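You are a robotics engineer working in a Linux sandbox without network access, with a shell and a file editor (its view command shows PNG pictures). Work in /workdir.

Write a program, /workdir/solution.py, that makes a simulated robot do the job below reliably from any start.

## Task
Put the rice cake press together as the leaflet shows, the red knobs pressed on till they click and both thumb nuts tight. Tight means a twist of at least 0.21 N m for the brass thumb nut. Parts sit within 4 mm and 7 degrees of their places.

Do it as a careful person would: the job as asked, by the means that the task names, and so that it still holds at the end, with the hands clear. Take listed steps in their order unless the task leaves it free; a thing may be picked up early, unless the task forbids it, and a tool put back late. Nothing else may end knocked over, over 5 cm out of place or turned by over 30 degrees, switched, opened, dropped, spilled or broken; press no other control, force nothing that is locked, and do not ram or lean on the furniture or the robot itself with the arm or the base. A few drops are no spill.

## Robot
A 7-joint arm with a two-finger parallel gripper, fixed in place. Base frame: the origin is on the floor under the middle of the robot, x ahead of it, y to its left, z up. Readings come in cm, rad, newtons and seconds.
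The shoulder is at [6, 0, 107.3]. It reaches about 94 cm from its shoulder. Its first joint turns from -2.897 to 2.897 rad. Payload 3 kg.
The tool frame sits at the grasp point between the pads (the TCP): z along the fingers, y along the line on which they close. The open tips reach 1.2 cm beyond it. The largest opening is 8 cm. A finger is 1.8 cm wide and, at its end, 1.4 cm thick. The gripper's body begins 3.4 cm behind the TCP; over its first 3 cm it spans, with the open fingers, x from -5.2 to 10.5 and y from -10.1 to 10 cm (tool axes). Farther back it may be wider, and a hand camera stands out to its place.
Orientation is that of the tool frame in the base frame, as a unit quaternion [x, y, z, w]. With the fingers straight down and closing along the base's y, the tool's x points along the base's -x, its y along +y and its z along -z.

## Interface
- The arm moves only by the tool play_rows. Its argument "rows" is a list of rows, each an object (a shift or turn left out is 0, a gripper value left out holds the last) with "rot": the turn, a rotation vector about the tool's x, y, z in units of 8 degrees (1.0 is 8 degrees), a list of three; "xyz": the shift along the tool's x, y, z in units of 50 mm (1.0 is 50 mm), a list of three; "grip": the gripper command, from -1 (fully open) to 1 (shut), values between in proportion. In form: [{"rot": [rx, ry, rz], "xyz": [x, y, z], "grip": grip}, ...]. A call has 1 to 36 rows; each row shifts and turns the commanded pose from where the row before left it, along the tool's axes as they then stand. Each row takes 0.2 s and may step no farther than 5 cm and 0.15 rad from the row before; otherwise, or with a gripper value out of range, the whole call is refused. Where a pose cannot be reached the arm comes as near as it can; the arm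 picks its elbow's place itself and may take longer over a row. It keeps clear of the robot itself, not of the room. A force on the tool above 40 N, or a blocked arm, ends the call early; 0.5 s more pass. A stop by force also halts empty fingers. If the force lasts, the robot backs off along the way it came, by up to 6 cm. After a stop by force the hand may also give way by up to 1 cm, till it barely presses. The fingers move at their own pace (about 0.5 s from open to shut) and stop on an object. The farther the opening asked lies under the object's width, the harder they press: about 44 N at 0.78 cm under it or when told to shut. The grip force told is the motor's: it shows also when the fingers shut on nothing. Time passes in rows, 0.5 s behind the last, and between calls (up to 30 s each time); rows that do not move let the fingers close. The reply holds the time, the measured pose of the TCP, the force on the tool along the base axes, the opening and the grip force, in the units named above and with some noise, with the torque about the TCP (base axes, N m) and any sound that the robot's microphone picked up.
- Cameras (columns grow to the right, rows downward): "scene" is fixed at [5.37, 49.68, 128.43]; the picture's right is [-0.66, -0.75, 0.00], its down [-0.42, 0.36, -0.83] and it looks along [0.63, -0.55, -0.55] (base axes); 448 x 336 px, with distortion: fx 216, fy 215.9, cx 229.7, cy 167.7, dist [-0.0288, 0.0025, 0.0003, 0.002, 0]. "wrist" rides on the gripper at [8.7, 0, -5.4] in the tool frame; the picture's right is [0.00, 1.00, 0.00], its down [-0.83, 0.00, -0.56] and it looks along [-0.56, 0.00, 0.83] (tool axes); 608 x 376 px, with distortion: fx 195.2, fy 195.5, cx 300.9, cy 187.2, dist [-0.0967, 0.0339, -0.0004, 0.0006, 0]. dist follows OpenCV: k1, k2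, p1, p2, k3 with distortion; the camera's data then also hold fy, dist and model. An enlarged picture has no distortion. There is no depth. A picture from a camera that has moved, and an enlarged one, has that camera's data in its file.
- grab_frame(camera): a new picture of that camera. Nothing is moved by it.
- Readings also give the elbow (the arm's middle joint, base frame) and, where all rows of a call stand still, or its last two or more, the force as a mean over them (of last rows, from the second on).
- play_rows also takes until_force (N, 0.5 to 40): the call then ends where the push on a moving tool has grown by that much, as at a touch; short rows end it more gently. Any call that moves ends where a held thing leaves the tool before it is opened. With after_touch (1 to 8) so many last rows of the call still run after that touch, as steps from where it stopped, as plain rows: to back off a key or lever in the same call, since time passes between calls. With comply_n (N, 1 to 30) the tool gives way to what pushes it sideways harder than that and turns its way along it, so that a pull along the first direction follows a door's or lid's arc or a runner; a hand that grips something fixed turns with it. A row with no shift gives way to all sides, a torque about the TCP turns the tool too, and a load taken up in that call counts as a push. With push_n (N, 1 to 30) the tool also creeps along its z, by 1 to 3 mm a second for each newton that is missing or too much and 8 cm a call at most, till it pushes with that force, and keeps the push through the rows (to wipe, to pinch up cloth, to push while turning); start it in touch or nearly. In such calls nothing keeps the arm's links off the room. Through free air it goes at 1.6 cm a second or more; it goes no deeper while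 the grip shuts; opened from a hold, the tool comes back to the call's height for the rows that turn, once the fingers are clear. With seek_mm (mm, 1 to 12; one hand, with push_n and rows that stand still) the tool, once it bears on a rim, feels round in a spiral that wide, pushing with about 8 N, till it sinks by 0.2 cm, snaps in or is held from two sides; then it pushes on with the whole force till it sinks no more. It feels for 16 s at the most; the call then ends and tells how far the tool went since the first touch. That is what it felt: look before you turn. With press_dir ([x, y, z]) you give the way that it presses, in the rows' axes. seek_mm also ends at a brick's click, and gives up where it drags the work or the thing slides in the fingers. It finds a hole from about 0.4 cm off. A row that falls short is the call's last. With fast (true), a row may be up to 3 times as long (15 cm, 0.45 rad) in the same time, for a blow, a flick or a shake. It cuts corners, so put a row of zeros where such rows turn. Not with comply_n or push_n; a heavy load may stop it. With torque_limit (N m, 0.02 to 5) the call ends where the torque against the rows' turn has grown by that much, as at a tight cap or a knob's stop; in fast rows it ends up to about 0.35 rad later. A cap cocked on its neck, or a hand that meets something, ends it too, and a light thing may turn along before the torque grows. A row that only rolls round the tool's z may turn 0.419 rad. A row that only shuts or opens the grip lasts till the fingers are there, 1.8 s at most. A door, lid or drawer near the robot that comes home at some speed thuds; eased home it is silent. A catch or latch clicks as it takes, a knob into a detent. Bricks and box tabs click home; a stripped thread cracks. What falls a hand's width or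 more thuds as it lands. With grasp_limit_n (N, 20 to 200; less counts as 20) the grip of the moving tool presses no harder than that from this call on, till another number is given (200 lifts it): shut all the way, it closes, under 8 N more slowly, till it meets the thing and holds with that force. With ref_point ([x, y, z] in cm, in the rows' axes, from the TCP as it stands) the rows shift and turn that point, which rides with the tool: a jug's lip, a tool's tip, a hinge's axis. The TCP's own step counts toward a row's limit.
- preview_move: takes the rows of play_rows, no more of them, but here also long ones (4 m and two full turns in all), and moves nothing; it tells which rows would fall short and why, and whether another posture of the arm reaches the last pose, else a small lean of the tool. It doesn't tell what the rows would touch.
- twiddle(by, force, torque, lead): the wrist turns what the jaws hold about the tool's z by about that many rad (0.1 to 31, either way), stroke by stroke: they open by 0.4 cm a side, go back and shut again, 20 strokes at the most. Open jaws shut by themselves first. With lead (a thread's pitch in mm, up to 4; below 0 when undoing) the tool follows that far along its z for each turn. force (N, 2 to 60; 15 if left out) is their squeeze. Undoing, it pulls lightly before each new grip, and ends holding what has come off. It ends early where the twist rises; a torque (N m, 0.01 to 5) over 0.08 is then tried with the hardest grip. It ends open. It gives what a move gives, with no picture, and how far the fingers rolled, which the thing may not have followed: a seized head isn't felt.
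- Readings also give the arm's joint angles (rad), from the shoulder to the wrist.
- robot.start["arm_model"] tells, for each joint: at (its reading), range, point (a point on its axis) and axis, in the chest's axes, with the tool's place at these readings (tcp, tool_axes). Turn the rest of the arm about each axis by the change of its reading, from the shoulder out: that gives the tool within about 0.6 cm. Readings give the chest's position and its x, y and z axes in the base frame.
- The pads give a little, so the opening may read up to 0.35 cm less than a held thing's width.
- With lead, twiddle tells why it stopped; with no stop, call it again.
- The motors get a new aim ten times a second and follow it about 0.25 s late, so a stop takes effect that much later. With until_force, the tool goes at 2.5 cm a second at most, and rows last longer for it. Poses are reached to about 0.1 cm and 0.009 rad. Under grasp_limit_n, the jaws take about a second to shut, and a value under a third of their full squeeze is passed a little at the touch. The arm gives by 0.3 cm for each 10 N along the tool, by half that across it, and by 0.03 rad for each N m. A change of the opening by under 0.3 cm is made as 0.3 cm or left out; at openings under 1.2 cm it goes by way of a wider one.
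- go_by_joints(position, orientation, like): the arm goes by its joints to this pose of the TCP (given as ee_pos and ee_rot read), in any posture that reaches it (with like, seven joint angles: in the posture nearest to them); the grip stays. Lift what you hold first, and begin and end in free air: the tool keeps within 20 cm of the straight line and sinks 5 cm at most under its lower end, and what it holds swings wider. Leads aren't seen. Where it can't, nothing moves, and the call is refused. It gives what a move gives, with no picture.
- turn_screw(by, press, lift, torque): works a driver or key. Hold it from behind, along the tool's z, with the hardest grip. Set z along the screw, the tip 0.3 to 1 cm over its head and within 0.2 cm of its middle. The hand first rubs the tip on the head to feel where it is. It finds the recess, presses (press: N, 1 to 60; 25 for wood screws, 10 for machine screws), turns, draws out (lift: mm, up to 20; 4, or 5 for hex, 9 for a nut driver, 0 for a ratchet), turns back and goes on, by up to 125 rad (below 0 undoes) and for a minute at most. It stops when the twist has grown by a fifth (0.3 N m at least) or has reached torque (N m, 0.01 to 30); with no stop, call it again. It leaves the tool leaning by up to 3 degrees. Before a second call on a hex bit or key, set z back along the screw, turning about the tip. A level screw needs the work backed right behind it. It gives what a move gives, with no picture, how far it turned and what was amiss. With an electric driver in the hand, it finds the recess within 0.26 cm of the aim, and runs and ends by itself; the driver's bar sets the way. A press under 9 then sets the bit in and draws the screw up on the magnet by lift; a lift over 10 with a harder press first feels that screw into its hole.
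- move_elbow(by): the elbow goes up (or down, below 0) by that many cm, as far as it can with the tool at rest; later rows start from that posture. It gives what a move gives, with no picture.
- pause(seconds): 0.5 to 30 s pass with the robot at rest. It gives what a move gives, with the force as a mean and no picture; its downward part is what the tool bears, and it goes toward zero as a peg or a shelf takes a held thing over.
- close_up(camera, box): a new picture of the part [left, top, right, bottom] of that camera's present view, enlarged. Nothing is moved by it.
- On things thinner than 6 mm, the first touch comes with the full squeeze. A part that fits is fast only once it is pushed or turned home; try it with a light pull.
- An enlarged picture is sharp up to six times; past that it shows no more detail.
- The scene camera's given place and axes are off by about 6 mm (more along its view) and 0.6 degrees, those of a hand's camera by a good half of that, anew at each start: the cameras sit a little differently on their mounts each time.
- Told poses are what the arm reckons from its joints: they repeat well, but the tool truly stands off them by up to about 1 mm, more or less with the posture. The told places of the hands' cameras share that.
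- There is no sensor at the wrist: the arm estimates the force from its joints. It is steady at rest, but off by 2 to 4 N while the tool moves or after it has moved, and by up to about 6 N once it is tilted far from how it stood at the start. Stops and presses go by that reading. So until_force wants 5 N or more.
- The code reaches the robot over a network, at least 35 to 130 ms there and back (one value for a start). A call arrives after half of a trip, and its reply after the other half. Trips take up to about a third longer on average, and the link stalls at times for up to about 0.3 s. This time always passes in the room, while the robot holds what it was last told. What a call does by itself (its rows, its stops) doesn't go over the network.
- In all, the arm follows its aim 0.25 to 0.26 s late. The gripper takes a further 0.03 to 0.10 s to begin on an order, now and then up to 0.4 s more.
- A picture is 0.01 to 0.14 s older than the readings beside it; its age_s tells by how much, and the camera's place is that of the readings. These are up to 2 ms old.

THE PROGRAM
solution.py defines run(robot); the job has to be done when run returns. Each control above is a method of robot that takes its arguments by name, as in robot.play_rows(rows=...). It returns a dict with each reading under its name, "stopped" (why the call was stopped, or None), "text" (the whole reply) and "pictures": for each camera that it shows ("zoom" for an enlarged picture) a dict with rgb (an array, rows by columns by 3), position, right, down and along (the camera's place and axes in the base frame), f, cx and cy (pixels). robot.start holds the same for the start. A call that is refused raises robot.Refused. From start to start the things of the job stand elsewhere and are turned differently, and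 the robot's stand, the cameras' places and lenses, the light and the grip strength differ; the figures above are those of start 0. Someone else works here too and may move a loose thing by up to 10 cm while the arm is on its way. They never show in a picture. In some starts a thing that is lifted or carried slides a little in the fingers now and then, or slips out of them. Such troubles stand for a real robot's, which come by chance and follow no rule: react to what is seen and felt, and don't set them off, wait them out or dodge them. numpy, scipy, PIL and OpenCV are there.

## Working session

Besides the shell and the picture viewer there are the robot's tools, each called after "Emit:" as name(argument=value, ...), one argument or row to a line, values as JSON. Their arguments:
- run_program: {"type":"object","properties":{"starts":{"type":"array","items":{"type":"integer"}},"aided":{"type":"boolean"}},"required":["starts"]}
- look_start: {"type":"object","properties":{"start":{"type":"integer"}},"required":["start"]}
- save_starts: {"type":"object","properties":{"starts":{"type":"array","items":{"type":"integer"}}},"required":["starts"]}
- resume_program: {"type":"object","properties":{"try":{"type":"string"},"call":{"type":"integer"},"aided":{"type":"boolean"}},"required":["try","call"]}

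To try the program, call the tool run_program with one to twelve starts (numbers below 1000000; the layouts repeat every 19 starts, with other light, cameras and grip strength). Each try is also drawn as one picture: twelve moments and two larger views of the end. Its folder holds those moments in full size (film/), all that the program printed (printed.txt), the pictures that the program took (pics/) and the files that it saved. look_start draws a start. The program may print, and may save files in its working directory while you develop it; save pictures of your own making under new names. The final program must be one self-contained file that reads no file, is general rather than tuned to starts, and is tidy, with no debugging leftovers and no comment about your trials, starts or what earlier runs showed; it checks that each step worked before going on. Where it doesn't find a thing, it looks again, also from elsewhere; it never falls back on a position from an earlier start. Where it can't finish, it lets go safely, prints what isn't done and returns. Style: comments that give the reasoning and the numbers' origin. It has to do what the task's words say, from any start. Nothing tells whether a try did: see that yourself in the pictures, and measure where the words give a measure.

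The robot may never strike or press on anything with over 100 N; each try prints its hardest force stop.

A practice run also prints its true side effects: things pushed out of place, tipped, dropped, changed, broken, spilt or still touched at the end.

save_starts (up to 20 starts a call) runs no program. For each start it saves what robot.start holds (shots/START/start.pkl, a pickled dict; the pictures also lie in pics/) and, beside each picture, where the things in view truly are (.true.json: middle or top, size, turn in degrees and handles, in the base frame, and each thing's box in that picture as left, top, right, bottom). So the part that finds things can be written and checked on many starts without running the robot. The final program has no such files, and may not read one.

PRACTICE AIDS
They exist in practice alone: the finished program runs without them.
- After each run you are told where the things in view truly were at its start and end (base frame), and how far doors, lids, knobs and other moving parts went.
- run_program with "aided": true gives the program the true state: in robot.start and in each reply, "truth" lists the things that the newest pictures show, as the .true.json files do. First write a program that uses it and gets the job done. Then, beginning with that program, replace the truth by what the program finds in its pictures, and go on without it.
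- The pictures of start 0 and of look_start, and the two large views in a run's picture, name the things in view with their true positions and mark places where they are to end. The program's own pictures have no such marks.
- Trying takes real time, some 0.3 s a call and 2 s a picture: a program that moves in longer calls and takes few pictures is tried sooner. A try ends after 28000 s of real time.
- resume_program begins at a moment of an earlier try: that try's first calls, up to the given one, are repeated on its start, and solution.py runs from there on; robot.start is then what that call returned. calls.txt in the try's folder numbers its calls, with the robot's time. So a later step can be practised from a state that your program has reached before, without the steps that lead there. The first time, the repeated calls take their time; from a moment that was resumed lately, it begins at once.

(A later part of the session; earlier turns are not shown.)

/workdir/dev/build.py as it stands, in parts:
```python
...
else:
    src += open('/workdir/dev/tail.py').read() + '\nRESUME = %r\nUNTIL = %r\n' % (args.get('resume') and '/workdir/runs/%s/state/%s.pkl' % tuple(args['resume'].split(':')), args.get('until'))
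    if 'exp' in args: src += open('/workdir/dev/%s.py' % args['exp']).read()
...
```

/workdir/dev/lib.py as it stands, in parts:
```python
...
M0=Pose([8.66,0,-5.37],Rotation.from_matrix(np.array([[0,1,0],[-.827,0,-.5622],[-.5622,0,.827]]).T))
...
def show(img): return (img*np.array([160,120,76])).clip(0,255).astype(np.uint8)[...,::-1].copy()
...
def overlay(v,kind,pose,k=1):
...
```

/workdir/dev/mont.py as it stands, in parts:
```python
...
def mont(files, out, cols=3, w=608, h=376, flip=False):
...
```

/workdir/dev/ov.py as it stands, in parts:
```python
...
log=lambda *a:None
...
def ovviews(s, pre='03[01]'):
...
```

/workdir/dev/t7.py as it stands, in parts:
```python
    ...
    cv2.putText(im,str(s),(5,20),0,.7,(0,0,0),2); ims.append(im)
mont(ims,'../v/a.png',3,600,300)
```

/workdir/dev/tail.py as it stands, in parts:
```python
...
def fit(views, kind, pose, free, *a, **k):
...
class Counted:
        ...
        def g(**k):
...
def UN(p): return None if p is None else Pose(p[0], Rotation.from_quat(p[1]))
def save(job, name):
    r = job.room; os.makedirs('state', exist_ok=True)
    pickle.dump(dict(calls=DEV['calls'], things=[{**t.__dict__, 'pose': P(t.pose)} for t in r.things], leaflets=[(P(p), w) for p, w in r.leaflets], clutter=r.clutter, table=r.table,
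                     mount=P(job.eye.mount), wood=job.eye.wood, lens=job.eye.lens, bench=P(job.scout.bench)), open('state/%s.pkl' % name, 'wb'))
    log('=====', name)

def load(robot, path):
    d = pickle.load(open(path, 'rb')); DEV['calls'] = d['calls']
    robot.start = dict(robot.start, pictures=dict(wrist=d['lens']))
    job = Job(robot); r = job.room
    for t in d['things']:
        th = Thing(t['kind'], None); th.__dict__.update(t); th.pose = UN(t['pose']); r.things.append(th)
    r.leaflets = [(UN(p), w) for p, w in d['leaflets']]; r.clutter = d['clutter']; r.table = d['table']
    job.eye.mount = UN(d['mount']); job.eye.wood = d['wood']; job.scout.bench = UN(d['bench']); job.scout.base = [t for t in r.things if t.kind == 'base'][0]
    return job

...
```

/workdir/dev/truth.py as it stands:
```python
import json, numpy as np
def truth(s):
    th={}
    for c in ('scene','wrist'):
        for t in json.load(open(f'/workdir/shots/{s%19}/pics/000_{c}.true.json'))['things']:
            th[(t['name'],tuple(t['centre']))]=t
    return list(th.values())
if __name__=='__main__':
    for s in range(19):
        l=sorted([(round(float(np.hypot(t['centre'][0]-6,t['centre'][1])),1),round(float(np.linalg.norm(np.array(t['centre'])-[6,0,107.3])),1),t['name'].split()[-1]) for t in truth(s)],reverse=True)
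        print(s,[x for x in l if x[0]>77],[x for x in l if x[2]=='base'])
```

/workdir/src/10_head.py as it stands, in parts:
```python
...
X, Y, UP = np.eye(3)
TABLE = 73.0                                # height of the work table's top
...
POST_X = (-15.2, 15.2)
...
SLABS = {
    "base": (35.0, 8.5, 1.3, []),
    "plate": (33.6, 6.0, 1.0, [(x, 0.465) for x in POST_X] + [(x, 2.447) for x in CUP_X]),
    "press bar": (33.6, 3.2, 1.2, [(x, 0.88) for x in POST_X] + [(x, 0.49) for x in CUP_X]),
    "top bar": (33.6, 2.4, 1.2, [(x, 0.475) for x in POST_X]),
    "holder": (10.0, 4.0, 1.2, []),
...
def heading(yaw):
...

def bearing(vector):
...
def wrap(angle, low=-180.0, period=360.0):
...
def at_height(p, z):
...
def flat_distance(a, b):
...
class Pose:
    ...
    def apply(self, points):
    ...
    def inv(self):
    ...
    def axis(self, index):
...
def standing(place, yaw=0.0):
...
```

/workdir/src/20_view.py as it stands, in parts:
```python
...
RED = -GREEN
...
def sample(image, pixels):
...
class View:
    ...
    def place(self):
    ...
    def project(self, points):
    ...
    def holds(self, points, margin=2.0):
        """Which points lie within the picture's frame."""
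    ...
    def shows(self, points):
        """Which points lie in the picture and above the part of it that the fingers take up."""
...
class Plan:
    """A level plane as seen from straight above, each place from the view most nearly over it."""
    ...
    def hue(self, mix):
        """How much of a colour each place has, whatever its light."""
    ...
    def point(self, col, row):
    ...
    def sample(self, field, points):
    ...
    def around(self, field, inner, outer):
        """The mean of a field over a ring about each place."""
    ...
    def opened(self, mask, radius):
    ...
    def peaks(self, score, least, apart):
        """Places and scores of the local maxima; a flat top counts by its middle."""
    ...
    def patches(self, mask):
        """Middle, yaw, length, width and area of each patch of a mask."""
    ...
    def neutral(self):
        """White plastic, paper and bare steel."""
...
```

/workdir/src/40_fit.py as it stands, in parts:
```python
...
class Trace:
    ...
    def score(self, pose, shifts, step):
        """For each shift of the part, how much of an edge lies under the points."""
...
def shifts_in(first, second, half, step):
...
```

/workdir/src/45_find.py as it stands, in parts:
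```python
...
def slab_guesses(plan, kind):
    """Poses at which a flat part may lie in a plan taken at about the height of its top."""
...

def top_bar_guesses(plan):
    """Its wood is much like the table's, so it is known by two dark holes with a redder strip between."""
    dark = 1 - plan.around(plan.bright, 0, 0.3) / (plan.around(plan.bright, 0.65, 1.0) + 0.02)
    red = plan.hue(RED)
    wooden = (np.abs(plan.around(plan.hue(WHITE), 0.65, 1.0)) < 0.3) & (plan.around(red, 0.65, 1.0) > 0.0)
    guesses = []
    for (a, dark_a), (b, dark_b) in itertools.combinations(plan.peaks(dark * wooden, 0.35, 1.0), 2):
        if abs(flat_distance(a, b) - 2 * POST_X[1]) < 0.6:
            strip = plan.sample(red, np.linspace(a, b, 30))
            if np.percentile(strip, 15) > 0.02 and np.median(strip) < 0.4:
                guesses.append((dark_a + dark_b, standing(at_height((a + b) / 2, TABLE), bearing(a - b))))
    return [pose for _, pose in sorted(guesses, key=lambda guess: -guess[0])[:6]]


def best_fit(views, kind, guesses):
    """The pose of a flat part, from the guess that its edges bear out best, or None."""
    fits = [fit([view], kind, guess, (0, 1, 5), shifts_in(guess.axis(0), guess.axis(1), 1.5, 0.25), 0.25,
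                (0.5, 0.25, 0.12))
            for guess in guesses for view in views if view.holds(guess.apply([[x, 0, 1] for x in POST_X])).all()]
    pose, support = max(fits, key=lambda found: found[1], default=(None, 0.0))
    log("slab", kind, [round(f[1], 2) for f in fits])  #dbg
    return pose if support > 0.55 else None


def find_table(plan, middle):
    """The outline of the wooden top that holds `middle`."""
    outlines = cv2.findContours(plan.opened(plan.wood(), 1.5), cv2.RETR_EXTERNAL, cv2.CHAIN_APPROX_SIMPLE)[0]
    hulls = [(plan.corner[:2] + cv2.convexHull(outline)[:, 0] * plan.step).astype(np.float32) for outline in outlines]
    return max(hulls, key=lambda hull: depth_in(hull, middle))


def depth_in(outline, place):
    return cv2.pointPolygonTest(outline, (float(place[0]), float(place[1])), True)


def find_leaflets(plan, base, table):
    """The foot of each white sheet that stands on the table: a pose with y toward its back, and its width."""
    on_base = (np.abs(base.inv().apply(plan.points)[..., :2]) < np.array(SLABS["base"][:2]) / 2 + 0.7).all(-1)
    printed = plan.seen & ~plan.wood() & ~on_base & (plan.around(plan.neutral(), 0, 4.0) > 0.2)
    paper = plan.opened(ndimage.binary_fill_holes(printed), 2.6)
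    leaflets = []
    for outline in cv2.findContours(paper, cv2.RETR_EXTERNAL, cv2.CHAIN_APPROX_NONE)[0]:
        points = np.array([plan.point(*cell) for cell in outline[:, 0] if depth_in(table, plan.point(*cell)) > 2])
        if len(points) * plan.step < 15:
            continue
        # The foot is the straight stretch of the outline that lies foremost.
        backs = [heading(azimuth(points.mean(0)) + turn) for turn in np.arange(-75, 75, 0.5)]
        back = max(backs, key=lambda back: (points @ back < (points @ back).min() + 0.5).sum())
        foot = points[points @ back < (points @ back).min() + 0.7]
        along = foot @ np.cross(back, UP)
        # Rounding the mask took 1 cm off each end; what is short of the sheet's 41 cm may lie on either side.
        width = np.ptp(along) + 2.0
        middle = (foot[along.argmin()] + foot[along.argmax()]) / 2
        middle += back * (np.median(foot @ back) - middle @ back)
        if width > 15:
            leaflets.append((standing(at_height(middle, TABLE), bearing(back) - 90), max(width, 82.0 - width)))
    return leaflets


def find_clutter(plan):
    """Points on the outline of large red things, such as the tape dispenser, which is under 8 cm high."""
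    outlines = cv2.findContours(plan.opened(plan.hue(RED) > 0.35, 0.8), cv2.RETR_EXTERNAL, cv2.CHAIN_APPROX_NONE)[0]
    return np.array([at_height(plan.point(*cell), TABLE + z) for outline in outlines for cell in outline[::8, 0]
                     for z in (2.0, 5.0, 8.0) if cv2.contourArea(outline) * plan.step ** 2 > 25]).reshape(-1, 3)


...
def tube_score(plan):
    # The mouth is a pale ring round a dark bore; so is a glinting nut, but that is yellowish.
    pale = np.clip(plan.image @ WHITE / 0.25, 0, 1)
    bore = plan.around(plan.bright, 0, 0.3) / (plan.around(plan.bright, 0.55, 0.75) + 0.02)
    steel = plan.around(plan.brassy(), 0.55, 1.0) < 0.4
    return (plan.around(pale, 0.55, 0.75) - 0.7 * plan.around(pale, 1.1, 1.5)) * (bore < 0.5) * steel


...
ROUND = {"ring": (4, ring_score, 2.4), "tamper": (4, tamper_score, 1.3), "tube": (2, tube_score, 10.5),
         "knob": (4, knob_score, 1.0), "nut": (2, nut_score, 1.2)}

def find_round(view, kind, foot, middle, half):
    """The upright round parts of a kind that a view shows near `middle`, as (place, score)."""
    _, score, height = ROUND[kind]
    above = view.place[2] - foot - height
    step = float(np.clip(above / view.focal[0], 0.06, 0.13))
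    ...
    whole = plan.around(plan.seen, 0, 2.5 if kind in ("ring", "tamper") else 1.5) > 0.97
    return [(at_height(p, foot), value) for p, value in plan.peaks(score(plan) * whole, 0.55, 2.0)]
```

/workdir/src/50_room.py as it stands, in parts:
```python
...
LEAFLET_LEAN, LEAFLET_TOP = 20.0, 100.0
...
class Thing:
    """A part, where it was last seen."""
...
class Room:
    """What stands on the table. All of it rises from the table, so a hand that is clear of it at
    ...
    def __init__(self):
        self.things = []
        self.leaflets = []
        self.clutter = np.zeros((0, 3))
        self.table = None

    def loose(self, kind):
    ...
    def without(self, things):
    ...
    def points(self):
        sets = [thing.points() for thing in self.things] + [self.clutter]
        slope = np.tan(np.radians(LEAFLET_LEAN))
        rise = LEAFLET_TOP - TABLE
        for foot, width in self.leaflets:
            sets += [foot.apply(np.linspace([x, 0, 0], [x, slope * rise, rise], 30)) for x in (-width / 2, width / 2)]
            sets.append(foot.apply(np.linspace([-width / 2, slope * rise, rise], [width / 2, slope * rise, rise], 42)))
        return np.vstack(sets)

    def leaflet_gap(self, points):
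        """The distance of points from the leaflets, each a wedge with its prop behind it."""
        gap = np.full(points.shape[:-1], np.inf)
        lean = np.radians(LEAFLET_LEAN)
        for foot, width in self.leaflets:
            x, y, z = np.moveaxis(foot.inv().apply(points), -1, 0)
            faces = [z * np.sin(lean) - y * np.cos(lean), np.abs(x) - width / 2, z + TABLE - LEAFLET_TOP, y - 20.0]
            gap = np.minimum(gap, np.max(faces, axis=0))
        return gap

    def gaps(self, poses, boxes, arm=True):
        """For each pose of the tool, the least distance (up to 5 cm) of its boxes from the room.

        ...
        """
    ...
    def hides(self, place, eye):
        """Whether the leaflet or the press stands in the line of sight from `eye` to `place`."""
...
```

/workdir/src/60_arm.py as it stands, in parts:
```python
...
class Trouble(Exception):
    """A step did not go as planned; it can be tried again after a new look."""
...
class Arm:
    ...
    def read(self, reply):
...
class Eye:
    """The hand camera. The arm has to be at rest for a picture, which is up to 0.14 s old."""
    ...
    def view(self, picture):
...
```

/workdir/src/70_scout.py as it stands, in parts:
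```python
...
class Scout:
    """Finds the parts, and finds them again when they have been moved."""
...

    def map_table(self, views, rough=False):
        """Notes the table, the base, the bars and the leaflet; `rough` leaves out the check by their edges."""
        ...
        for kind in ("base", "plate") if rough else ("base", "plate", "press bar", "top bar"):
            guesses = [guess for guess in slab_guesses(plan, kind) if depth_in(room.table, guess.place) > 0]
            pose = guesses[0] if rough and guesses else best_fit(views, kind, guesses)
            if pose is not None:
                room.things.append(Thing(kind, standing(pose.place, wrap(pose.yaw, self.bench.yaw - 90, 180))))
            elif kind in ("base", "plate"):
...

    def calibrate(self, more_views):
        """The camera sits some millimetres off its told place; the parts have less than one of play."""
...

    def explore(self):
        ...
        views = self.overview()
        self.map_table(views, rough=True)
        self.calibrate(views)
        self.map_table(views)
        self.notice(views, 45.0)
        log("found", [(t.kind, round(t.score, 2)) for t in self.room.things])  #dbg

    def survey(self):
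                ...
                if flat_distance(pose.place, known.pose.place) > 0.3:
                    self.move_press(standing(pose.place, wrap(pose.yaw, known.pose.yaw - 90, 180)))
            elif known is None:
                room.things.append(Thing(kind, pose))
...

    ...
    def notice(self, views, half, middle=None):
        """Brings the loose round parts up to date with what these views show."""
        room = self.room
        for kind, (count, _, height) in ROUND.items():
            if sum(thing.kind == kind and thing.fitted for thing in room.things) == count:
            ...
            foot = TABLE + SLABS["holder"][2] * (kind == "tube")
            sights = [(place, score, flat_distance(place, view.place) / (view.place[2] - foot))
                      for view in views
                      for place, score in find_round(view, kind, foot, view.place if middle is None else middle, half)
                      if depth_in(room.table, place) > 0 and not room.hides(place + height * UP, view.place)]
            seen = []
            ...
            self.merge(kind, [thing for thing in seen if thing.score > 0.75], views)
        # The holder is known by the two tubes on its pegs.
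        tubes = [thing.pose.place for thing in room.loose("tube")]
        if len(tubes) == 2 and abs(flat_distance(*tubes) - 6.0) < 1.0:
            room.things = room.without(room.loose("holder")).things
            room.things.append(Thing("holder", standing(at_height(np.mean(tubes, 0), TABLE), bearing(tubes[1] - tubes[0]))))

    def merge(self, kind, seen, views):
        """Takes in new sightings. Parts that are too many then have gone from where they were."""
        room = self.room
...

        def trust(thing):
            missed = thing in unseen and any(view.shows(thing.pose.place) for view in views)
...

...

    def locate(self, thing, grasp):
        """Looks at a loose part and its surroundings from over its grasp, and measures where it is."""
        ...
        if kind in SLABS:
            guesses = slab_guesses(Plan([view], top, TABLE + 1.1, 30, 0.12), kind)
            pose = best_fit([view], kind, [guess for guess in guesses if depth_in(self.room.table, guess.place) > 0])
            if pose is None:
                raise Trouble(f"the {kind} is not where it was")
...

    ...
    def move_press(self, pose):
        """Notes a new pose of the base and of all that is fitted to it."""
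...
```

View /workdir/v/a.png

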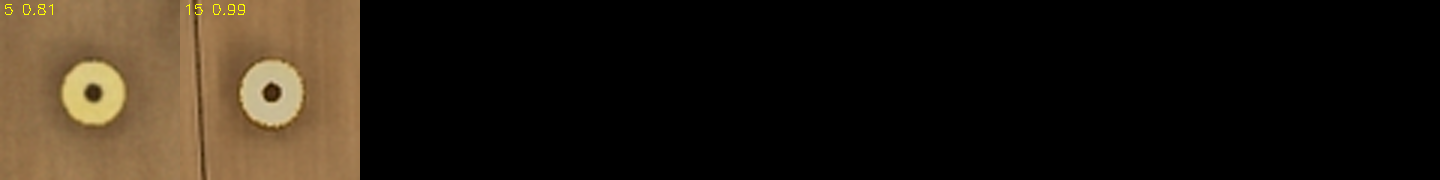

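```bash
cd /workdir; cp -r src src_bak3; python3 - <<'EOF'
import re
p='src/45_find.py'; s=open(p).read()
a=s.index('def top_bar_guesses'); b=s.index('def depth_in')
s=s[:a]+'''def top_bar_guesses(plan):
    """Its wood is much like the table's, so it is known as a strip that is a little redder than both its sides."""
    length, width = SLABS["top bar"][:2]
    red, wood = plan.hue(RED), plan.wood()
    # The table's own hue drifts with the light, and is averaged over 10 cm.
    table = [cv2.blur(field.astype(np.float32), (int(10 / plan.step),) * 2) for field in (red * wood, wood)]
    red = np.clip(red - table[0] / (table[1] + 1e-3), -0.03, 0.12) * plan.seen * (red < 0.4)
    red, step = cv2.resize(red.astype(np.float32), None, fx=0.5, fy=0.5, interpolation=cv2.INTER_AREA), 2 * plan.step
    ticks = np.arange(-int(20 / step), int(20 / step) + 1) * step
    cells = np.stack([*np.meshgrid(ticks, ticks), np.zeros((len(ticks),) * 2)], -1)
    found = []
    for yaw in np.arange(0.0, 180.0, 2.0):
        along, across = np.abs(cells @ heading(yaw)), np.abs(cells @ heading(yaw + 90))
        inside = (along < length / 2) & (across < width / 2)
        outside = (along < length / 2 + 2.0) & (across < width / 2 + 1.6) & ~inside
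        contrast = cv2.filter2D(red, -1, (inside / inside.sum() - outside / outside.sum()).astype(np.float32))
        _, best, _, (col, row) = cv2.minMaxLoc(contrast)
        found.append((best, yaw, plan.point(2 * col + 0.5, 2 * row + 0.5)))
    best, yaw, middle = max(found, key=lambda guess: guess[0])
    log("top bar contrast", round(best, 3))  #dbg
    return [standing(at_height(middle, TABLE), yaw)] if best > 0.035 else []


def best_fit(views, kind, guesses):
    """The pose of a flat part, from the guess that its edges bear out best, or None."""
    fits = [fit([view for view in views if view.holds(guess.place)], kind, guess, (0, 1, 5),
                shifts_in(guess.axis(0), guess.axis(1), 1.5, 0.25), 0.25, (0.5, 0.25, 0.12)) for guess in guesses]
    pose, support = max(fits, key=lambda found: found[1], default=(None, 0.0))
    log("slab", kind, [round(f[1], 2) for f in fits])  #dbg
    return pose if support > (0.35 if kind == "top bar" else 0.5) else None


def find_table(plan):
    """The outline of the wooden top, which the things on it may cut into several patches."""
    outlines = cv2.findContours(plan.opened(plan.wood(), 2.0), cv2.RETR_EXTERNAL, cv2.CHAIN_APPROX_SIMPLE)[0]
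    large = [outline for outline in outlines if cv2.contourArea(outline) * plan.step ** 2 > 150]
    return (plan.corner[:2] + cv2.convexHull(np.vstack(large))[:, 0] * plan.step).astype(np.float32)


'''+s[b:]
a=s.index('def find_leaflets'); b=s.index('def find_clutter')
s=s[:a]+'''def find_leaflet(plan, base, table):
    """The foot of the white sheet that stands on the table, as a pose with y toward its back, and its width."""
    on_base = (np.abs(base.inv().apply(plan.points)[..., :2]) < np.array(SLABS["base"][:2]) / 2 + 0.7).all(-1)
    on_table = cv2.fillConvexPoly(np.zeros(on_base.shape, np.uint8), ((table - plan.corner[:2]) / plan.step).astype(np.int32), 1)
    printed = plan.seen & ~plan.wood() & ~on_base & (on_table > 0) & (plan.around(plan.neutral(), 0, 4.0) > 0.2)
    paper = plan.opened(ndimage.binary_fill_holes(printed), 2.6)
    outline = max(cv2.findContours(paper, cv2.RETR_EXTERNAL, cv2.CHAIN_APPROX_NONE)[0], key=cv2.contourArea, default=None)
    if outline is None or cv2.contourArea(outline) * plan.step ** 2 < 100:
        return None
    points = np.array([plan.point(*cell) for cell in outline[:, 0]])
    # The foot is the straight stretch of the outline that lies foremost.
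    backs = [heading(base.yaw + 90 + turn) for turn in np.arange(-50, 50, 0.5)]
    back = max(backs, key=lambda back: (points @ back < (points @ back).min() + 0.5).sum())
    foot = points[points @ back < (points @ back).min() + 0.7]
    along = foot @ np.cross(back, UP)
    # Rounding the mask took 1 cm off each end; what is short of the sheet's 41 cm may lie on either side.
    width = np.ptp(along) + 2.0
    middle = (foot[along.argmin()] + foot[along.argmax()]) / 2
    middle += back * (np.median(foot @ back) - middle @ back)
    return standing(at_height(middle, TABLE), bearing(back) - 90), max(width, 82.0 - width)


'''+s[b:]
s=s.replace('''    # The mouth is a pale ring round a dark bore; so is a glinting nut, but that is yellowish.
''','''    # The mouth is a pale ring round a dark bore.
''')
s=s.replace('''    return [(at_height(p, foot), value) for p, value in plan.peaks(score(plan) * whole, 0.55, 2.0)]
''','''    found = [(at_height(p, foot), value) for p, value in plan.peaks(score(plan) * whole, 0.55, 2.0)]
    # A nut that mirrors a lamp looks like a tube's mouth, but for its edges.
    return [(p, value) for p, value in found
            if kind != "tube" or fit([view], kind, standing(p), (0, 1), shifts_in(X, Y, 0.4, 0.1), 0.1, (0.2, 0.1))[1] > 0.45]
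''')
open(p,'w').write(s)

p='src/50_room.py'; s=open(p).read()
s=s.replace('''        self.leaflets = []
''','''        self.leaflet = None                 # the pose of its foot, and its width
''')
s=s.replace('''        slope = np.tan(np.radians(LEAFLET_LEAN))
        rise = LEAFLET_TOP - TABLE
        for foot, width in self.leaflets:
            sets += [foot.apply(np.linspace([x, 0, 0], [x, slope * rise, rise], 30)) for x in (-width / 2, width / 2)]
''','''        if self.leaflet is not None:
            foot, width = self.leaflet
            slope, rise = np.tan(np.radians(LEAFLET_LEAN)), LEAFLET_TOP - TABLE
            sets += [foot.apply(np.linspace([x, 0, 0], [x, slope * rise, rise], 30)) for x in (-width / 2, width / 2)]
''')
a=s.index('    def leaflet_gap'); b=s.index('    def gaps')
s=s[:a]+'''    def leaflet_gap(self, points):
        """The distance of points from the leaflet, taken as a wedge with its prop behind it."""
        if self.leaflet is None:
            return np.full(points.shape[:-1], np.inf)
        (foot, width), lean = self.leaflet, np.radians(LEAFLET_LEAN)
        x, y, z = np.moveaxis(foot.inv().apply(points), -1, 0)
        return np.max([z * np.sin(lean) - y * np.cos(lean), np.abs(x) - width / 2, z + TABLE - LEAFLET_TOP, y - 20.0], axis=0)

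'''+s[b:]
open(p,'w').write(s)

p='src/70_scout.py'; s=open(p).read()
a=s.index('    def map_table'); b=s.index('    def calibrate')
s=s[:a]+'''    def find_slab(self, views, plan, kind, known=()):
        """The pose of a flat part that lies on the table, or None."""
        guesses = [guess for guess in slab_guesses(plan, kind) if depth_in(self.room.table, guess.place) > 0]
        pose = best_fit(views, kind, [*guesses, *known])
        return None if pose is None else standing(pose.place, wrap(pose.yaw, self.bench.yaw - 90, 180))

    def map_table(self, views):
        """Notes the table, the base, the bars and the leaflet."""
        room = self.room
        plan = Plan(views, self.bench.place, TABLE + 1.1, 70, 0.15)
        room.table = find_table(plan)
        poses = {kind: self.find_slab(views, plan, kind) for kind in ("base", "plate", "press bar", "top bar")}
        if poses["base"] is None or poses["plate"] is None:
            raise Trouble("the base and the plate are not both to be seen")
        room.things = [Thing(kind, pose) for kind, pose in poses.items() if pose is not None]
        self.base = room.things[0]
        plan = Plan(views, self.bench.place, TABLE, 75, 0.25)
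        room.leaflet, room.clutter = find_leaflet(plan, self.base.pose, room.table), find_clutter(plan)
        log("leaflet", [(self.base.pose.inv().apply(p.place), round(p.yaw - self.base.pose.yaw), round(w)) for p, w in [room.leaflet] * (room.leaflet is not None)])  #dbg

'''+s[b:]
s=s.replace('''        self.map_table(views, rough=True)
        self.calibrate(views)
        self.map_table(views)
''','''        self.map_table(views)
        self.calibrate(views)
        self.map_table(views)
''')
s=s.replace('''            guesses = [guess for guess in slab_guesses(plan, kind) if depth_in(room.table, guess.place) > 0]
            pose = best_fit(views, kind, guesses + [known.pose] * (known is not None))
            if pose is None:
''','''            pose = self.find_slab(views, plan, kind, [known.pose] if kind == "base" else [])
            if pose is None:
''')
s=s.replace('''                    self.move_press(standing(pose.place, wrap(pose.yaw, known.pose.yaw - 90, 180)))
''','''                    self.move_press(pose)
''')
s=s.replace("if depth_in(room.table, place) > 0 and not room.hides","if depth_in(room.table, place) > -3 and not room.hides")
s=s.replace('''        tubes = [thing.pose.place for thing in room.loose("tube")]
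        if len(tubes) == 2 and abs(flat_distance(*tubes) - 6.0) < 1.0:
            room.things = room.without(room.loose("holder")).things
            room.things.append(Thing("holder", standing(at_height(np.mean(tubes, 0), TABLE), bearing(tubes[1] - tubes[0]))))
''','''        for a, b in itertools.combinations([thing.pose.place for thing in room.loose("tube")], 2):
            if abs(flat_distance(a, b) - 6.0) < 0.7:
                room.things = room.without(room.loose("holder")).things
                room.things.append(Thing("holder", standing(at_height((a + b) / 2, TABLE), bearing(b - a))))
''')
a=s.index('        def trust(thing)'); b=s.index('    def locate')
s=s[:a]+'''        extra = sum(thing.kind == kind for thing in room.things) - ROUND[kind][0]
        missed = [thing for thing in unseen if any(view.shows(thing.pose.place) for view in views)]
        for thing in sorted(missed, key=lambda thing: thing.score)[:max(extra, 0)]:
            room.things.remove(thing)

'''+s[b:]
s=s.replace('''        """Takes in new sightings. Parts that are too many then have gone from where they were."""''','''        """Takes in new sightings. If the parts then are too many, those that these views miss have gone."""''')
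s=s.replace('''            guesses = slab_guesses(Plan([view], top, TABLE + 1.1, 30, 0.12), kind)
            pose = best_fit([view], kind, [guess for guess in guesses if depth_in(self.room.table, guess.place) > 0])
''','''            pose = self.find_slab([view], Plan([view], top, TABLE + 1.1, 30, 0.12), kind)
''')
open(p,'w').write(s)

p='dev/tail.py'; s=open(p).read()
s=s.replace("leaflets=[(P(p), w) for p, w in r.leaflets]","leaflets=[(P(p), w) for p, w in [r.leaflet] * (r.leaflet is not None)]")
s=s.replace("r.leaflets = [(UN(p), w) for p, w in d['leaflets']]","r.leaflet = [(UN(p), w) for p, w in d['leaflets']][0]")
open(p,'w').write(s)
EOF
cat > dev/t9.py <<'EOF'
from ov import *
import lib
LOG=[]
def lg(*a):
    if a[0] in ('slab','top bar contrast','leaflet'): LOG.append(' '.join(map(str,a[1:])))
lib.log=lg
def P(p): return (p.place,p.turn.as_quat())
for s in map(int,sys.argv[1:]) if sys.argv[1:] else range(19):
    vs,st=ovviews(s); b=UN(st['bench']); t0=time.time()
    class A: load=None
    room=Room(); sc=Scout(None,A,None,room); sc.bench=b
    for v in vs: v.camera=v.tool*M0
    sc.map_table(vs); print('   rough',' | '.join(LOG)); LOG.clear()
    for v in vs: v.camera=v.tool*UN(st['mount'])
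    sc.map_table(vs); sc.notice(vs,45.0)
    errs=[min((flat_distance(t['centre'],x.pose.place) for x in room.things if t['name'].endswith(x.kind)),default=99) for t in truth(s)]
    print(s,''.join(str(sum(t.kind==k for t in room.things)) for k in [*SLABS,*ROUND]),'err %.2f'%max(errs),' | '.join(LOG),round(time.time()-t0)); LOG.clear()
    pickle.dump(dict(things=[{**t.__dict__,'pose':P(t.pose)} for t in room.things],leaflets=[(P(room.leaflet[0]),room.leaflet[1])],clutter=room.clutter,table=room.table,bench=P(sc.bench)),open(f'/workdir/states/{s}.pkl','wb'))
EOF
cd dev; python3 t9.py
```

```text
   rough base [0.96, 0.37] | plate [1.0] | press bar [0.95] | 0.056 | top bar [0.64] | [(array([ 3.775, 16.62 ,  0.   ]), -4, 43)]
0 1111144243 err 0.23 base [0.95, 0.45] | plate [1.0] | press bar [0.98] | 0.055 | top bar [0.63] | [(array([ 3.678, 16.587,  0.   ]), -4, 43)] 13
   rough base [0.38, 0.75] | plate [0.71] | press bar [0.63] | 0.039 | top bar [0.63] | [(array([ 9.922, 15.81 ,  0.   ]), -7, 42)]
1 1111144242 err 2.52 base [0.42, 0.98] | plate [1.0] | press bar [0.94] | 0.04 | top bar [0.62] | [(array([ 9.948, 16.021,  0.   ]), -7, 42)] 14
   rough base [0.83] | plate [1.0] | press bar [0.94] | 0.052 | top bar [0.75] | [(array([ 4.841, 16.429,  0.   ]), 5, 43)]
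2 1111145242 err 0.24 base [0.95] | plate [1.0] | press bar [0.94] | 0.052 | top bar [0.74] | [(array([ 4.761, 16.474,  0.   ]), 5, 43)] 14
   rough base [0.73] | plate [0.75] | press bar [0.69] | 0.063 | top bar [0.75] | [(array([ 0.958, 13.874,  0.   ]), 7, 41)]
3 1111144242 err 0.21 base [0.82] | plate [1.0] | press bar [0.93] | 0.061 | top bar [0.92] | [(array([ 1.668, 14.027,  0.   ]), 7, 42)] 11
   rough base [0.98] | plate [0.93] | press bar [0.87] | 0.053 | top bar [0.56] | [(array([ 4.616, 14.145,  0.   ]), -1, 42)]
4 1111144243 err 0.11 base [0.87] | plate [1.0] | press bar [0.98] | 0.053 | top bar [0.61] | [(array([ 4.578, 14.048,  0.   ]), -1, 42)] 12
   rough base [0.96] | plate [0.95] | press bar [0.82] | 0.051 | top bar [0.68] | [(array([ 3.742, 15.729,  0.   ]), -4, 42)]
5 1111143242 err 10.72 base [0.91, 0.4] | plate [1.0] | press bar [0.95] | 0.051 | top bar [0.72] | [(array([ 3.713, 15.621,  0.   ]), -4, 41)] 15
   rough base [0.45, 0.76] | plate [0.51] | press bar [0.61] | 0.051 | top bar [0.45] | [(array([ 7.854, 15.011,  0.   ]), 4, 42)]
6 1111144242 err 0.24 base [0.42, 0.89] | plate [1.0] | press bar [0.98] | 0.052 | top bar [0.73] | [(array([ 7.984, 14.847,  0.   ]), 4, 42)] 14
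   rough base [0.67] | plate [0.92] | press bar [0.92] | 0.054 | top bar [0.7] | [(array([10.548,  8.866,  0.   ]), 0, 42)]
7 1111144242 err 0.25 base [0.91] | plate [1.0] | press bar [0.98] | 0.053 | top bar [0.73] | [(array([10.651,  8.896,  0.   ]), 0, 42)] 14
   rough base [0.91] | plate [0.63] | press bar [0.7] | 0.059 | top bar [0.62] | [(array([-28.381,  13.851,   0.   ]), -2, 42)]
8 1111144242 err 0.19 base [0.94] | plate [1.0] | press bar [0.88] | 0.058 | top bar [0.77] | [(array([-28.652,  13.661,   0.   ]), -2, 42)] 14
   rough base [0.92] | plate [1.0] | press bar [0.99] | 0.051 | top bar [0.7] | [(array([-2.267, 14.548,  0.   ]), -4, 42)]
9 1111144242 err 0.35 base [0.98] | plate [1.0] | press bar [0.98] | 0.051 | top bar [0.74] | [(array([-2.293, 14.49 ,  0.   ]), -4, 42)] 11
   rough base [0.65] | plate [0.93] | press bar [0.78] | 0.051 | top bar [0.53] | [(array([-7.111, 15.192,  0.   ]), -4, 42)]
10 1111145242 err 0.25 base [0.97] | plate [1.0] | press bar [0.79] | 0.051 | top bar [0.51] | [(array([-7.391, 15.318,  0.   ]), -4, 41)] 12Traceback (most recent call last):
  File "/workdir/dev/t9.py", line 13, in <module>
    sc.map_table(vs); print('   rough',' | '.join(LOG)); LOG.clear()
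    ~~~~~~~~~~~~^^^^
  File "/workdir/src/70_scout.py", line 57, in map_table
    raise Trouble("the base and the plate are not both to be seen")
lib.Trouble: the base and the plate are not both to be seen
```

```bash
cd /workdir/dev; cat > t8.py <<'EOF'
from ov import *
import lib
lib.log=lambda *a:None
ims=[]; rows=[]
for s in range(19):
    vs,st=ovviews(s)
    room=Room(); room.leaflet=[(UN(p),w) for p,w in st['leaflets']][0]
    plan=Plan(vs,UN(st['bench']).place,TABLE+1.1,70,.3); table=find_table(plan)
    for kind,(cnt,score,height) in ROUND.items():
        if kind=='tube': continue
        al=[]
        for i,v in enumerate(vs):
            step=float(np.clip((v.place[2]-TABLE-height)/v.focal[0],.06,.13)); plan=Plan([v],v.place,TABLE+height,45,step)
            whole=plan.around(plan.seen,0,2.5 if kind in ('ring','tamper') else 1.5)>.97
            for p,sc in plan.peaks(score(plan)*whole,.4,2.0):
                p=at_height(p,TABLE)
                if depth_in(table,p)<-3 or room.hides(p+height*UP,v.place): continue
                q,sup=fit([v],kind,standing(p),(0,1),shifts_in(X,Y,.6,.1),.1,(.2,.1))
                u=v.project(p+height*UP).astype(int); im=cv2.copyMakeBorder(show(v.image),40,40,40,40,0)
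                c=cv2.resize(im[u[1]:u[1]+80,u[0]:u[0]+80],(120,120),interpolation=cv2.INTER_CUBIC)
                al.append((s,kind,i,q.place,sc,sup,flat_distance(p,v.place)/(v.place[2]-TABLE),flat_distance(p,q.place),c))
        rows+=al
pickle.dump(rows,open('/tmp/sights.pkl','wb'))
EOF
time python3 t8.py; cat > t10.py <<'EOF'
from lib import *
rows=pickle.load(open('/tmp/sights.pkl','rb'))
for kind in ('ring','tamper','knob','nut'):
    R=[r for r in rows if r[1]==kind]; ims=[]
    good=[r for r in R if r[4]>.85 and r[5]>.6]
    print(kind,len(R),len(good))
    for r in sorted((r for r in R if not(r[4]>.85 and r[5]>.6)),key=lambda r:-r[5]-r[4]):
        near=any(g[0]==r[0] and flat_distance(g[3],r[3])<1 for g in good)
        c=r[-1].copy(); cv2.putText(c,'%d %.2f %.2f'%(r[0],r[4],r[5]),(1,12),0,.42,(0,255,0) if near else (0,0,255),1); cv2.putText(c,'%.1f'%r[6],(1,115),0,.42,(255,255,0),1)
        if not near: ims.append(c)
    print(len(ims), 'near-good weak:',sorted((round(r[4],2),round(r[5],2),round(r[6],1)) for r in R if not(r[4]>.85 and r[5]>.6) and any(g[0]==r[0] and flat_distance(g[3],r[3])<1 for g in good))[:25])
    if ims: mont(ims[:28],f'../v/s_{kind}.png',14,120,120)
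a=[cv2.imread(f) for f in sorted(glob.glob('../v/s_*.png'))]; cv2.imwrite('../v/a.png',np.vstack(a))
EOF
rm -f ../v/s_*.png; python3 t10.py
```

```text
ring 145 129
8 near-good weak: [(0.45, 0.68, np.float64(0.4)), (0.56, 0.75, np.float64(0.6)), (0.67, 0.71, np.float64(0.4)), (0.71, 0.69, np.float64(0.4)), (1.0, 0.55, np.float64(0.1)), (1.0, 0.55, np.float64(0.4)), (1.0, 0.57, np.float64(0.4)), (1.0, 0.58, np.float64(0.2))]
tamper 600 142
449 near-good weak: [(0.5, 0.46, np.float64(0.4)), (0.62, 0.57, np.float64(0.6)), (0.65, 0.49, np.float64(0.7)), (0.73, 0.66, np.float64(0.6)), (0.76, 0.84, np.float64(0.4)), (0.77, 0.92, np.float64(0.6)), (0.8, 0.78, np.float64(0.4)), (0.83, 0.9, np.float64(0.7)), (0.85, 0.88, np.float64(0.6))]
knob 168 123
13 near-good weak: [(0.41, 0.95, np.float64(0.4)), (0.46, 0.96, np.float64(0.8)), (0.47, 1.0, np.float64(0.5)), (0.5, 0.75, np.float64(0.5)), (0.51, 1.0, np.float64(0.5)), (0.55, 1.0, np.float64(0.5)), (0.59, 0.85, np.float64(0.9)), (0.67, 1.0, np.float64(0.4)), (0.68, 1.0, np.float64(0.4)), (0.71, 1.0, np.float64(0.4)), (0.71, 1.0, np.float64(0.7)), (0.77, 1.0, np.float64(0.4)), (0.78, 1.0, np.float64(0.2)), (0.78, 1.0, np.float64(0.3)), (0.78, 1.0, np.float64(0.6)), (0.79, 1.0, np.float64(0.6)), (0.8, 0.98, np.float64(0.4)), (0.8, 1.0, np.float64(0.2)), (0.81, 0.87, np.float64(0.2)), (0.81, 0.9, np.float64(0.2)), (0.81, 1.0, np.float64(0.4)), (0.81, 1.0, np.float64(0.4)), (0.82, 0.78, np.float64(0.2)), (0.82, 0.78, np.float64(0.3)), (0.82, 0.9, np.float64(0.1))]
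nut 85 74
8 near-good weak: [(0.73, 0.82, np.float64(0.7)), (0.73, 0.97, np.float64(0.4)), (0.82, 1.0, np.float64(0.1))]
real	1m49.410s
user	1m47.964s
sys	0m3.946s
```

View /workdir/v/a.png

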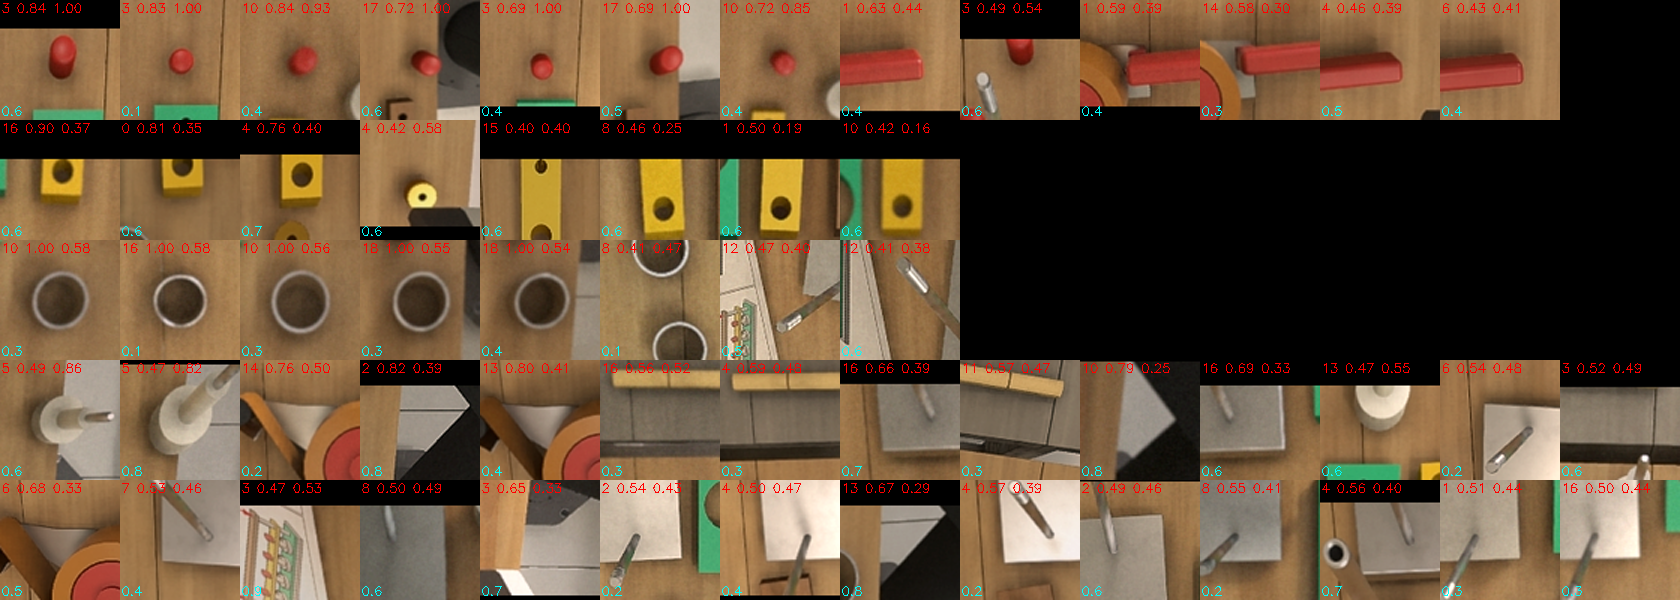

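```bash
cd /workdir; python3 - <<'EOF'
p='src/45_find.py'; s=open(p).read()
a=s.index('def find_round')
s=s[:a]+'''def find_round(view, kind, foot, middle, half, possible):
    """The upright round parts of a kind that a view shows at `possible` places, as (place, score)."""
    _, score, height = ROUND[kind]
    above = view.place[2] - foot - height
    step = float(np.clip(above / view.focal[0], 0.06, 0.13))
    plan = Plan([view], middle, foot + height, half, step)
    whole = plan.around(plan.seen, 0, 2.5 if kind in ("ring", "tamper") else 1.5) > 0.97
    for place, value in plan.peaks(score(plan) * whole, 0.4, 2.0):
        if possible(place):
            # Colours alone mislead: a nut that mirrors a lamp looks like a tube's mouth, but for its edges.
            pose, support = fit([view], kind, standing(at_height(place, foot)), (0, 1), shifts_in(X, Y, 0.6, 0.1), 0.1, (0.2, 0.1))
            if support + 0.4 * value > 0.84:
                yield pose.place, support
'''
s=s.replace('''    log("top bar contrast", round(best, 3))  #dbg
    return [standing(at_height(middle, TABLE), yaw)] if best > 0.035 else []
''','''    log("top bar contrast", round(best, 3))  #dbg
    if best < 0.03:
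        return []
    # A shadow can lengthen the strip; the two dark holes tell where it lies along itself.
    dark = 1 - plan.around(plan.bright, 0, 0.3) / (plan.around(plan.bright, 0.65, 1.0) + 0.02)
    window = np.arange(-4, 4, 0.15)[:, None, None] * heading(yaw) + np.arange(-0.9, 0.9, 0.15)[:, None] * heading(yaw + 90)
    ends = [middle + x * heading(yaw) + window for x in POST_X]
    darks = [plan.sample(dark, end) for end in ends]
    along = (darks[0].max(1) + darks[1].max(1)).argmax()
    a, b = (end[along, values[along].argmax()] for end, values in zip(ends, darks))
    return [standing(at_height((a + b) / 2, TABLE), bearing(b - a))]
''')
s=s.replace('def best_fit(views, kind, guesses):','def best_fit(views, kind, guesses, least):')
s=s.replace('''    return pose if support > (0.35 if kind == "top bar" else 0.5) else None''','''    return pose if support > least else None''')
open(p,'w').write(s)

p='src/70_scout.py'; s=open(p).read()
s=s.replace('''        pose = best_fit(views, kind, [*guesses, *known])
''','''        # Edges agree less until the camera is calibrated, and the top bar's are faint.
        least = 0.2 if self.eye.mount is Eye.TOLD else 0.35 if kind == "top bar" else 0.55
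        pose = best_fit(views, kind, [*guesses, *known], least)
''')
a=s.index('            sights = [(place, score'); b=s.index('        # The holder is known')
s=s[:a]+'''            sights = []
            for view in views:
                def possible(top):
                    return depth_in(room.table, top) > -3 and not room.hides(top, view.place)

                sights += [(flat_distance(place, view.place) / (view.place[2] - foot), Thing(kind, standing(place), score))
                           for place, score in find_round(view, kind, foot, view.place if middle is None else middle, half, possible)]
            seen = []
            for _, thing in sorted(sights, key=lambda sight: sight[0]):         # the steepest view places it best
                if all(flat_distance(thing.pose.place, other.pose.place) > 2.0 for other in seen):
                    seen.append(thing)
            log("seen", kind, [(self.bench.inv().apply(t.pose.place)[:2].round(), round(t.score, 2)) for t in seen])  #dbg
            self.merge(kind, seen, views)
'''+s[b:]
s=s.replace("for kind, (count, _, height) in ROUND.items():","for kind, (count, _, _) in ROUND.items():")
open(p,'w').write(s)
p='dev/t9.py'; s=open(p).read()
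s=s.replace("room=Room(); sc=Scout(None,A,None,room)","class E: mount=Eye.TOLD\n    room=Room(); sc=Scout(None,A,E,room)")
s=s.replace("sc.map_table(vs); print('   rough',' | '.join(LOG)); LOG.clear()","sc.map_table(vs); rough=[(t.kind,t.pose) for t in room.things]; rl=room.leaflet; LOG.clear(); E.mount=None")
s=s.replace("'err %.2f'%max(errs),","'err %.2f'%max(errs),'rough %d %.1f %.1f'%(len(rough),max(flat_distance(p.place,room.things[i].pose.place) for i,(k,p) in enumerate(rough)),flat_distance(rl[0].place,room.leaflet[0].place)),")
open(p,'w').write(s)
EOF
cd dev; (python3 t9.py 0 1 2 3 4 5 6 7 8 9 > /tmp/a.txt 2>&1 &  python3 t9.py 10 11 12 13 14 15 16 17 18 > /tmp/b.txt 2>&1; wait); cat /tmp/a.txt /tmp/b.txt
```

```text
0 1111144242 err 0.20 rough 4 0.3 0.2 base [0.95, 0.45] | plate [1.0] | press bar [0.98] | 0.055 | top bar [0.63] | [(array([ 3.678, 16.587,  0.   ]), -4, 43)] 14
1 1111144242 err 2.52 rough 4 0.3 0.4 base [0.42, 0.98] | plate [1.0] | press bar [0.94] | 0.04 | top bar [0.63] | [(array([ 9.948, 16.021,  0.   ]), -7, 42)] 11
2 1111144342 err 0.19 rough 4 0.2 0.1 base [0.95] | plate [1.0] | press bar [0.94] | 0.052 | top bar [0.74] | [(array([ 4.761, 16.474,  0.   ]), 5, 43)] 12
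3 1111144242 err 0.28 rough 4 0.4 0.4 base [0.82] | plate [1.0] | press bar [0.93] | 0.061 | top bar [0.92] | [(array([ 1.668, 14.027,  0.   ]), 7, 42)] 12
4 1111144242 err 0.34 rough 4 0.6 0.7 base [0.87] | plate [1.0] | press bar [0.98] | 0.053 | top bar [0.61] | [(array([ 4.578, 14.048,  0.   ]), -1, 42)] 14
5 1111144242 err 0.14 rough 4 0.2 0.1 base [0.91, 0.4] | plate [1.0] | press bar [0.95] | 0.051 | top bar [0.72] | [(array([ 3.713, 15.621,  0.   ]), -4, 41)] 14
6 1111144242 err 0.18 rough 4 0.5 0.4 base [0.42, 0.89] | plate [1.0] | press bar [0.98] | 0.052 | top bar [0.73] | [(array([ 7.984, 14.847,  0.   ]), 4, 42)] 11
7 1111144242 err 0.24 rough 4 0.5 0.6 base [0.91] | plate [1.0] | press bar [0.98] | 0.053 | top bar [0.73] | [(array([10.651,  8.896,  0.   ]), 0, 42)] 11
8 1111144342 err 0.48 rough 4 0.8 0.8 base [0.94] | plate [1.0] | press bar [0.88] | 0.058 | top bar [0.77] | [(array([-28.652,  13.661,   0.   ]), -2, 42)] 13
9 1111144342 err 0.35 rough 4 0.5 0.4 base [0.98] | plate [1.0] | press bar [0.98] | 0.051 | top bar [0.74] | [(array([-2.293, 14.49 ,  0.   ]), -4, 42)] 11
10 1111144242 err 0.49 rough 4 0.4 0.5 base [0.97] | plate [1.0] | press bar [0.79] | 0.051 | top bar [0.51] | [(array([-7.391, 15.318,  0.   ]), -4, 41)] 12
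11 1111144342 err 0.26 rough 4 0.4 0.1 base [0.89] | plate [1.0] | press bar [0.99] | 0.05 | top bar [0.78] | [(array([ 0.487, 13.189,  0.   ]), -4, 42)] 12
12 1111144342 err 0.36 rough 4 0.4 0.4 base [0.98] | plate [1.0] | press bar [0.9] | 0.053 | top bar [0.84] | [(array([-8.09 , 11.924,  0.   ]), 18, 42)] 12
13 1111144342 err 0.34 rough 4 0.4 0.6 base [0.9] | plate [1.0] | press bar [0.99] | 0.05 | top bar [0.64] | [(array([-0.349, 13.543,  0.   ]), -2, 42)] 13
14 1111144242 err 0.13 rough 4 0.5 0.6 base [0.97] | plate [1.0] | press bar [0.98] | 0.046 | top bar [0.69] | [(array([ 2.979, 12.38 ,  0.   ]), -1, 43)] 12
15 1111044242 err 0.80 rough 4 0.4 0.3 base [0.87] | plate [1.0] | press bar [0.88] | 0.056 | top bar [0.68] | [(array([-8.98,  8.95,  0.  ]), 8, 42)] 11
16 1111144242 err 0.16 rough 4 0.3 0.4 base [0.42, 0.98] | plate [1.0] | press bar [0.97] | 0.049 | top bar [0.64] | [(array([ 3.713, 17.105,  0.   ]), 0, 42)] 13
17 1111144242 err 0.24 rough 4 1.1 0.3 base [0.97] | plate [1.0] | press bar [0.99] | 0.056 | top bar [0.57] | [(array([ 0.182, 10.261,  0.   ]), 0, 43)] 11
18 1111144242 err 0.48 rough 4 0.3 0.2 base [0.94] | plate [0.99] | press bar [0.8] | 0.039 | top bar [0.47] | [(array([ 2.708, 11.001,  0.   ]), -12, 41)] 11
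```

```bash
cd /workdir/dev; cat > t11.py <<'EOF'
from ov import *
import lib
lib.log=lambda *a:None
for s in (1,15,8,10,18):
    st=pickle.load(open(f'/workdir/states/{s}.pkl','rb'))
    for t in truth(s):
        e=min((flat_distance(t['centre'],x['pose'][0]) for x in st['things'] if t['name'].endswith(x['kind'])),default=99)
        if e>.4: print(s,t['name'],t['centre'],round(e,2))
ims=[]
for s in (2,8,9,11,12,13,15):
    vs,st=ovviews(s); tubes=[t['centre'] for t in truth(s) if 'tube' in t['name']]
    for v in vs:
        plan=Plan([v],v.place,TABLE+11.7,45,float(np.clip((v.place[2]-84.7)/v.focal[0],.06,.13)))
        for p,val in plan.peaks(tube_score(plan)*(plan.around(plan.seen,0,1.5)>.97),.4,2):
            q,sup=fit([v],'tube',standing(at_height(p,74.2)),(0,1),shifts_in(X,Y,.6,.1),.1,(.2,.1))
            d0=min(flat_distance(p,t) for t in tubes); d=min(flat_distance(q.place,t) for t in tubes)
            if d>.4 and sup+.4*val>.75:
                u=v.project(p).astype(int); im=cv2.copyMakeBorder(overlay(v,'tube',q),60,60,60,60,0)
                c=cv2.resize(im[u[1]:u[1]+120,u[0]:u[0]+120],(240,240),interpolation=cv2.INTER_CUBIC); cv2.putText(c,'%d %.2f %.2f %.1f %.1f'%(s,val,sup,d0,d),(3,14),0,.5,(0,255,255),1); ims.append(c)
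mont(ims[:12],'../v/a.png',6,240,240)
EOF
python3 t11.py
```

```text
1 wooden top bar [28.9, 28.6, 73.6] 2.52
15 guide tube [69.4, 34.4, 79.4] 0.8
8 guide tube [31.3, 65.2, 79.4] 0.48
10 steel mould ring [19.3, 82.3, 74.2] 0.49
10 steel mould ring [3.9, 73.7, 74.2] 0.4
18 steel mould ring [9.5, 79.5, 74.2] 0.48
```

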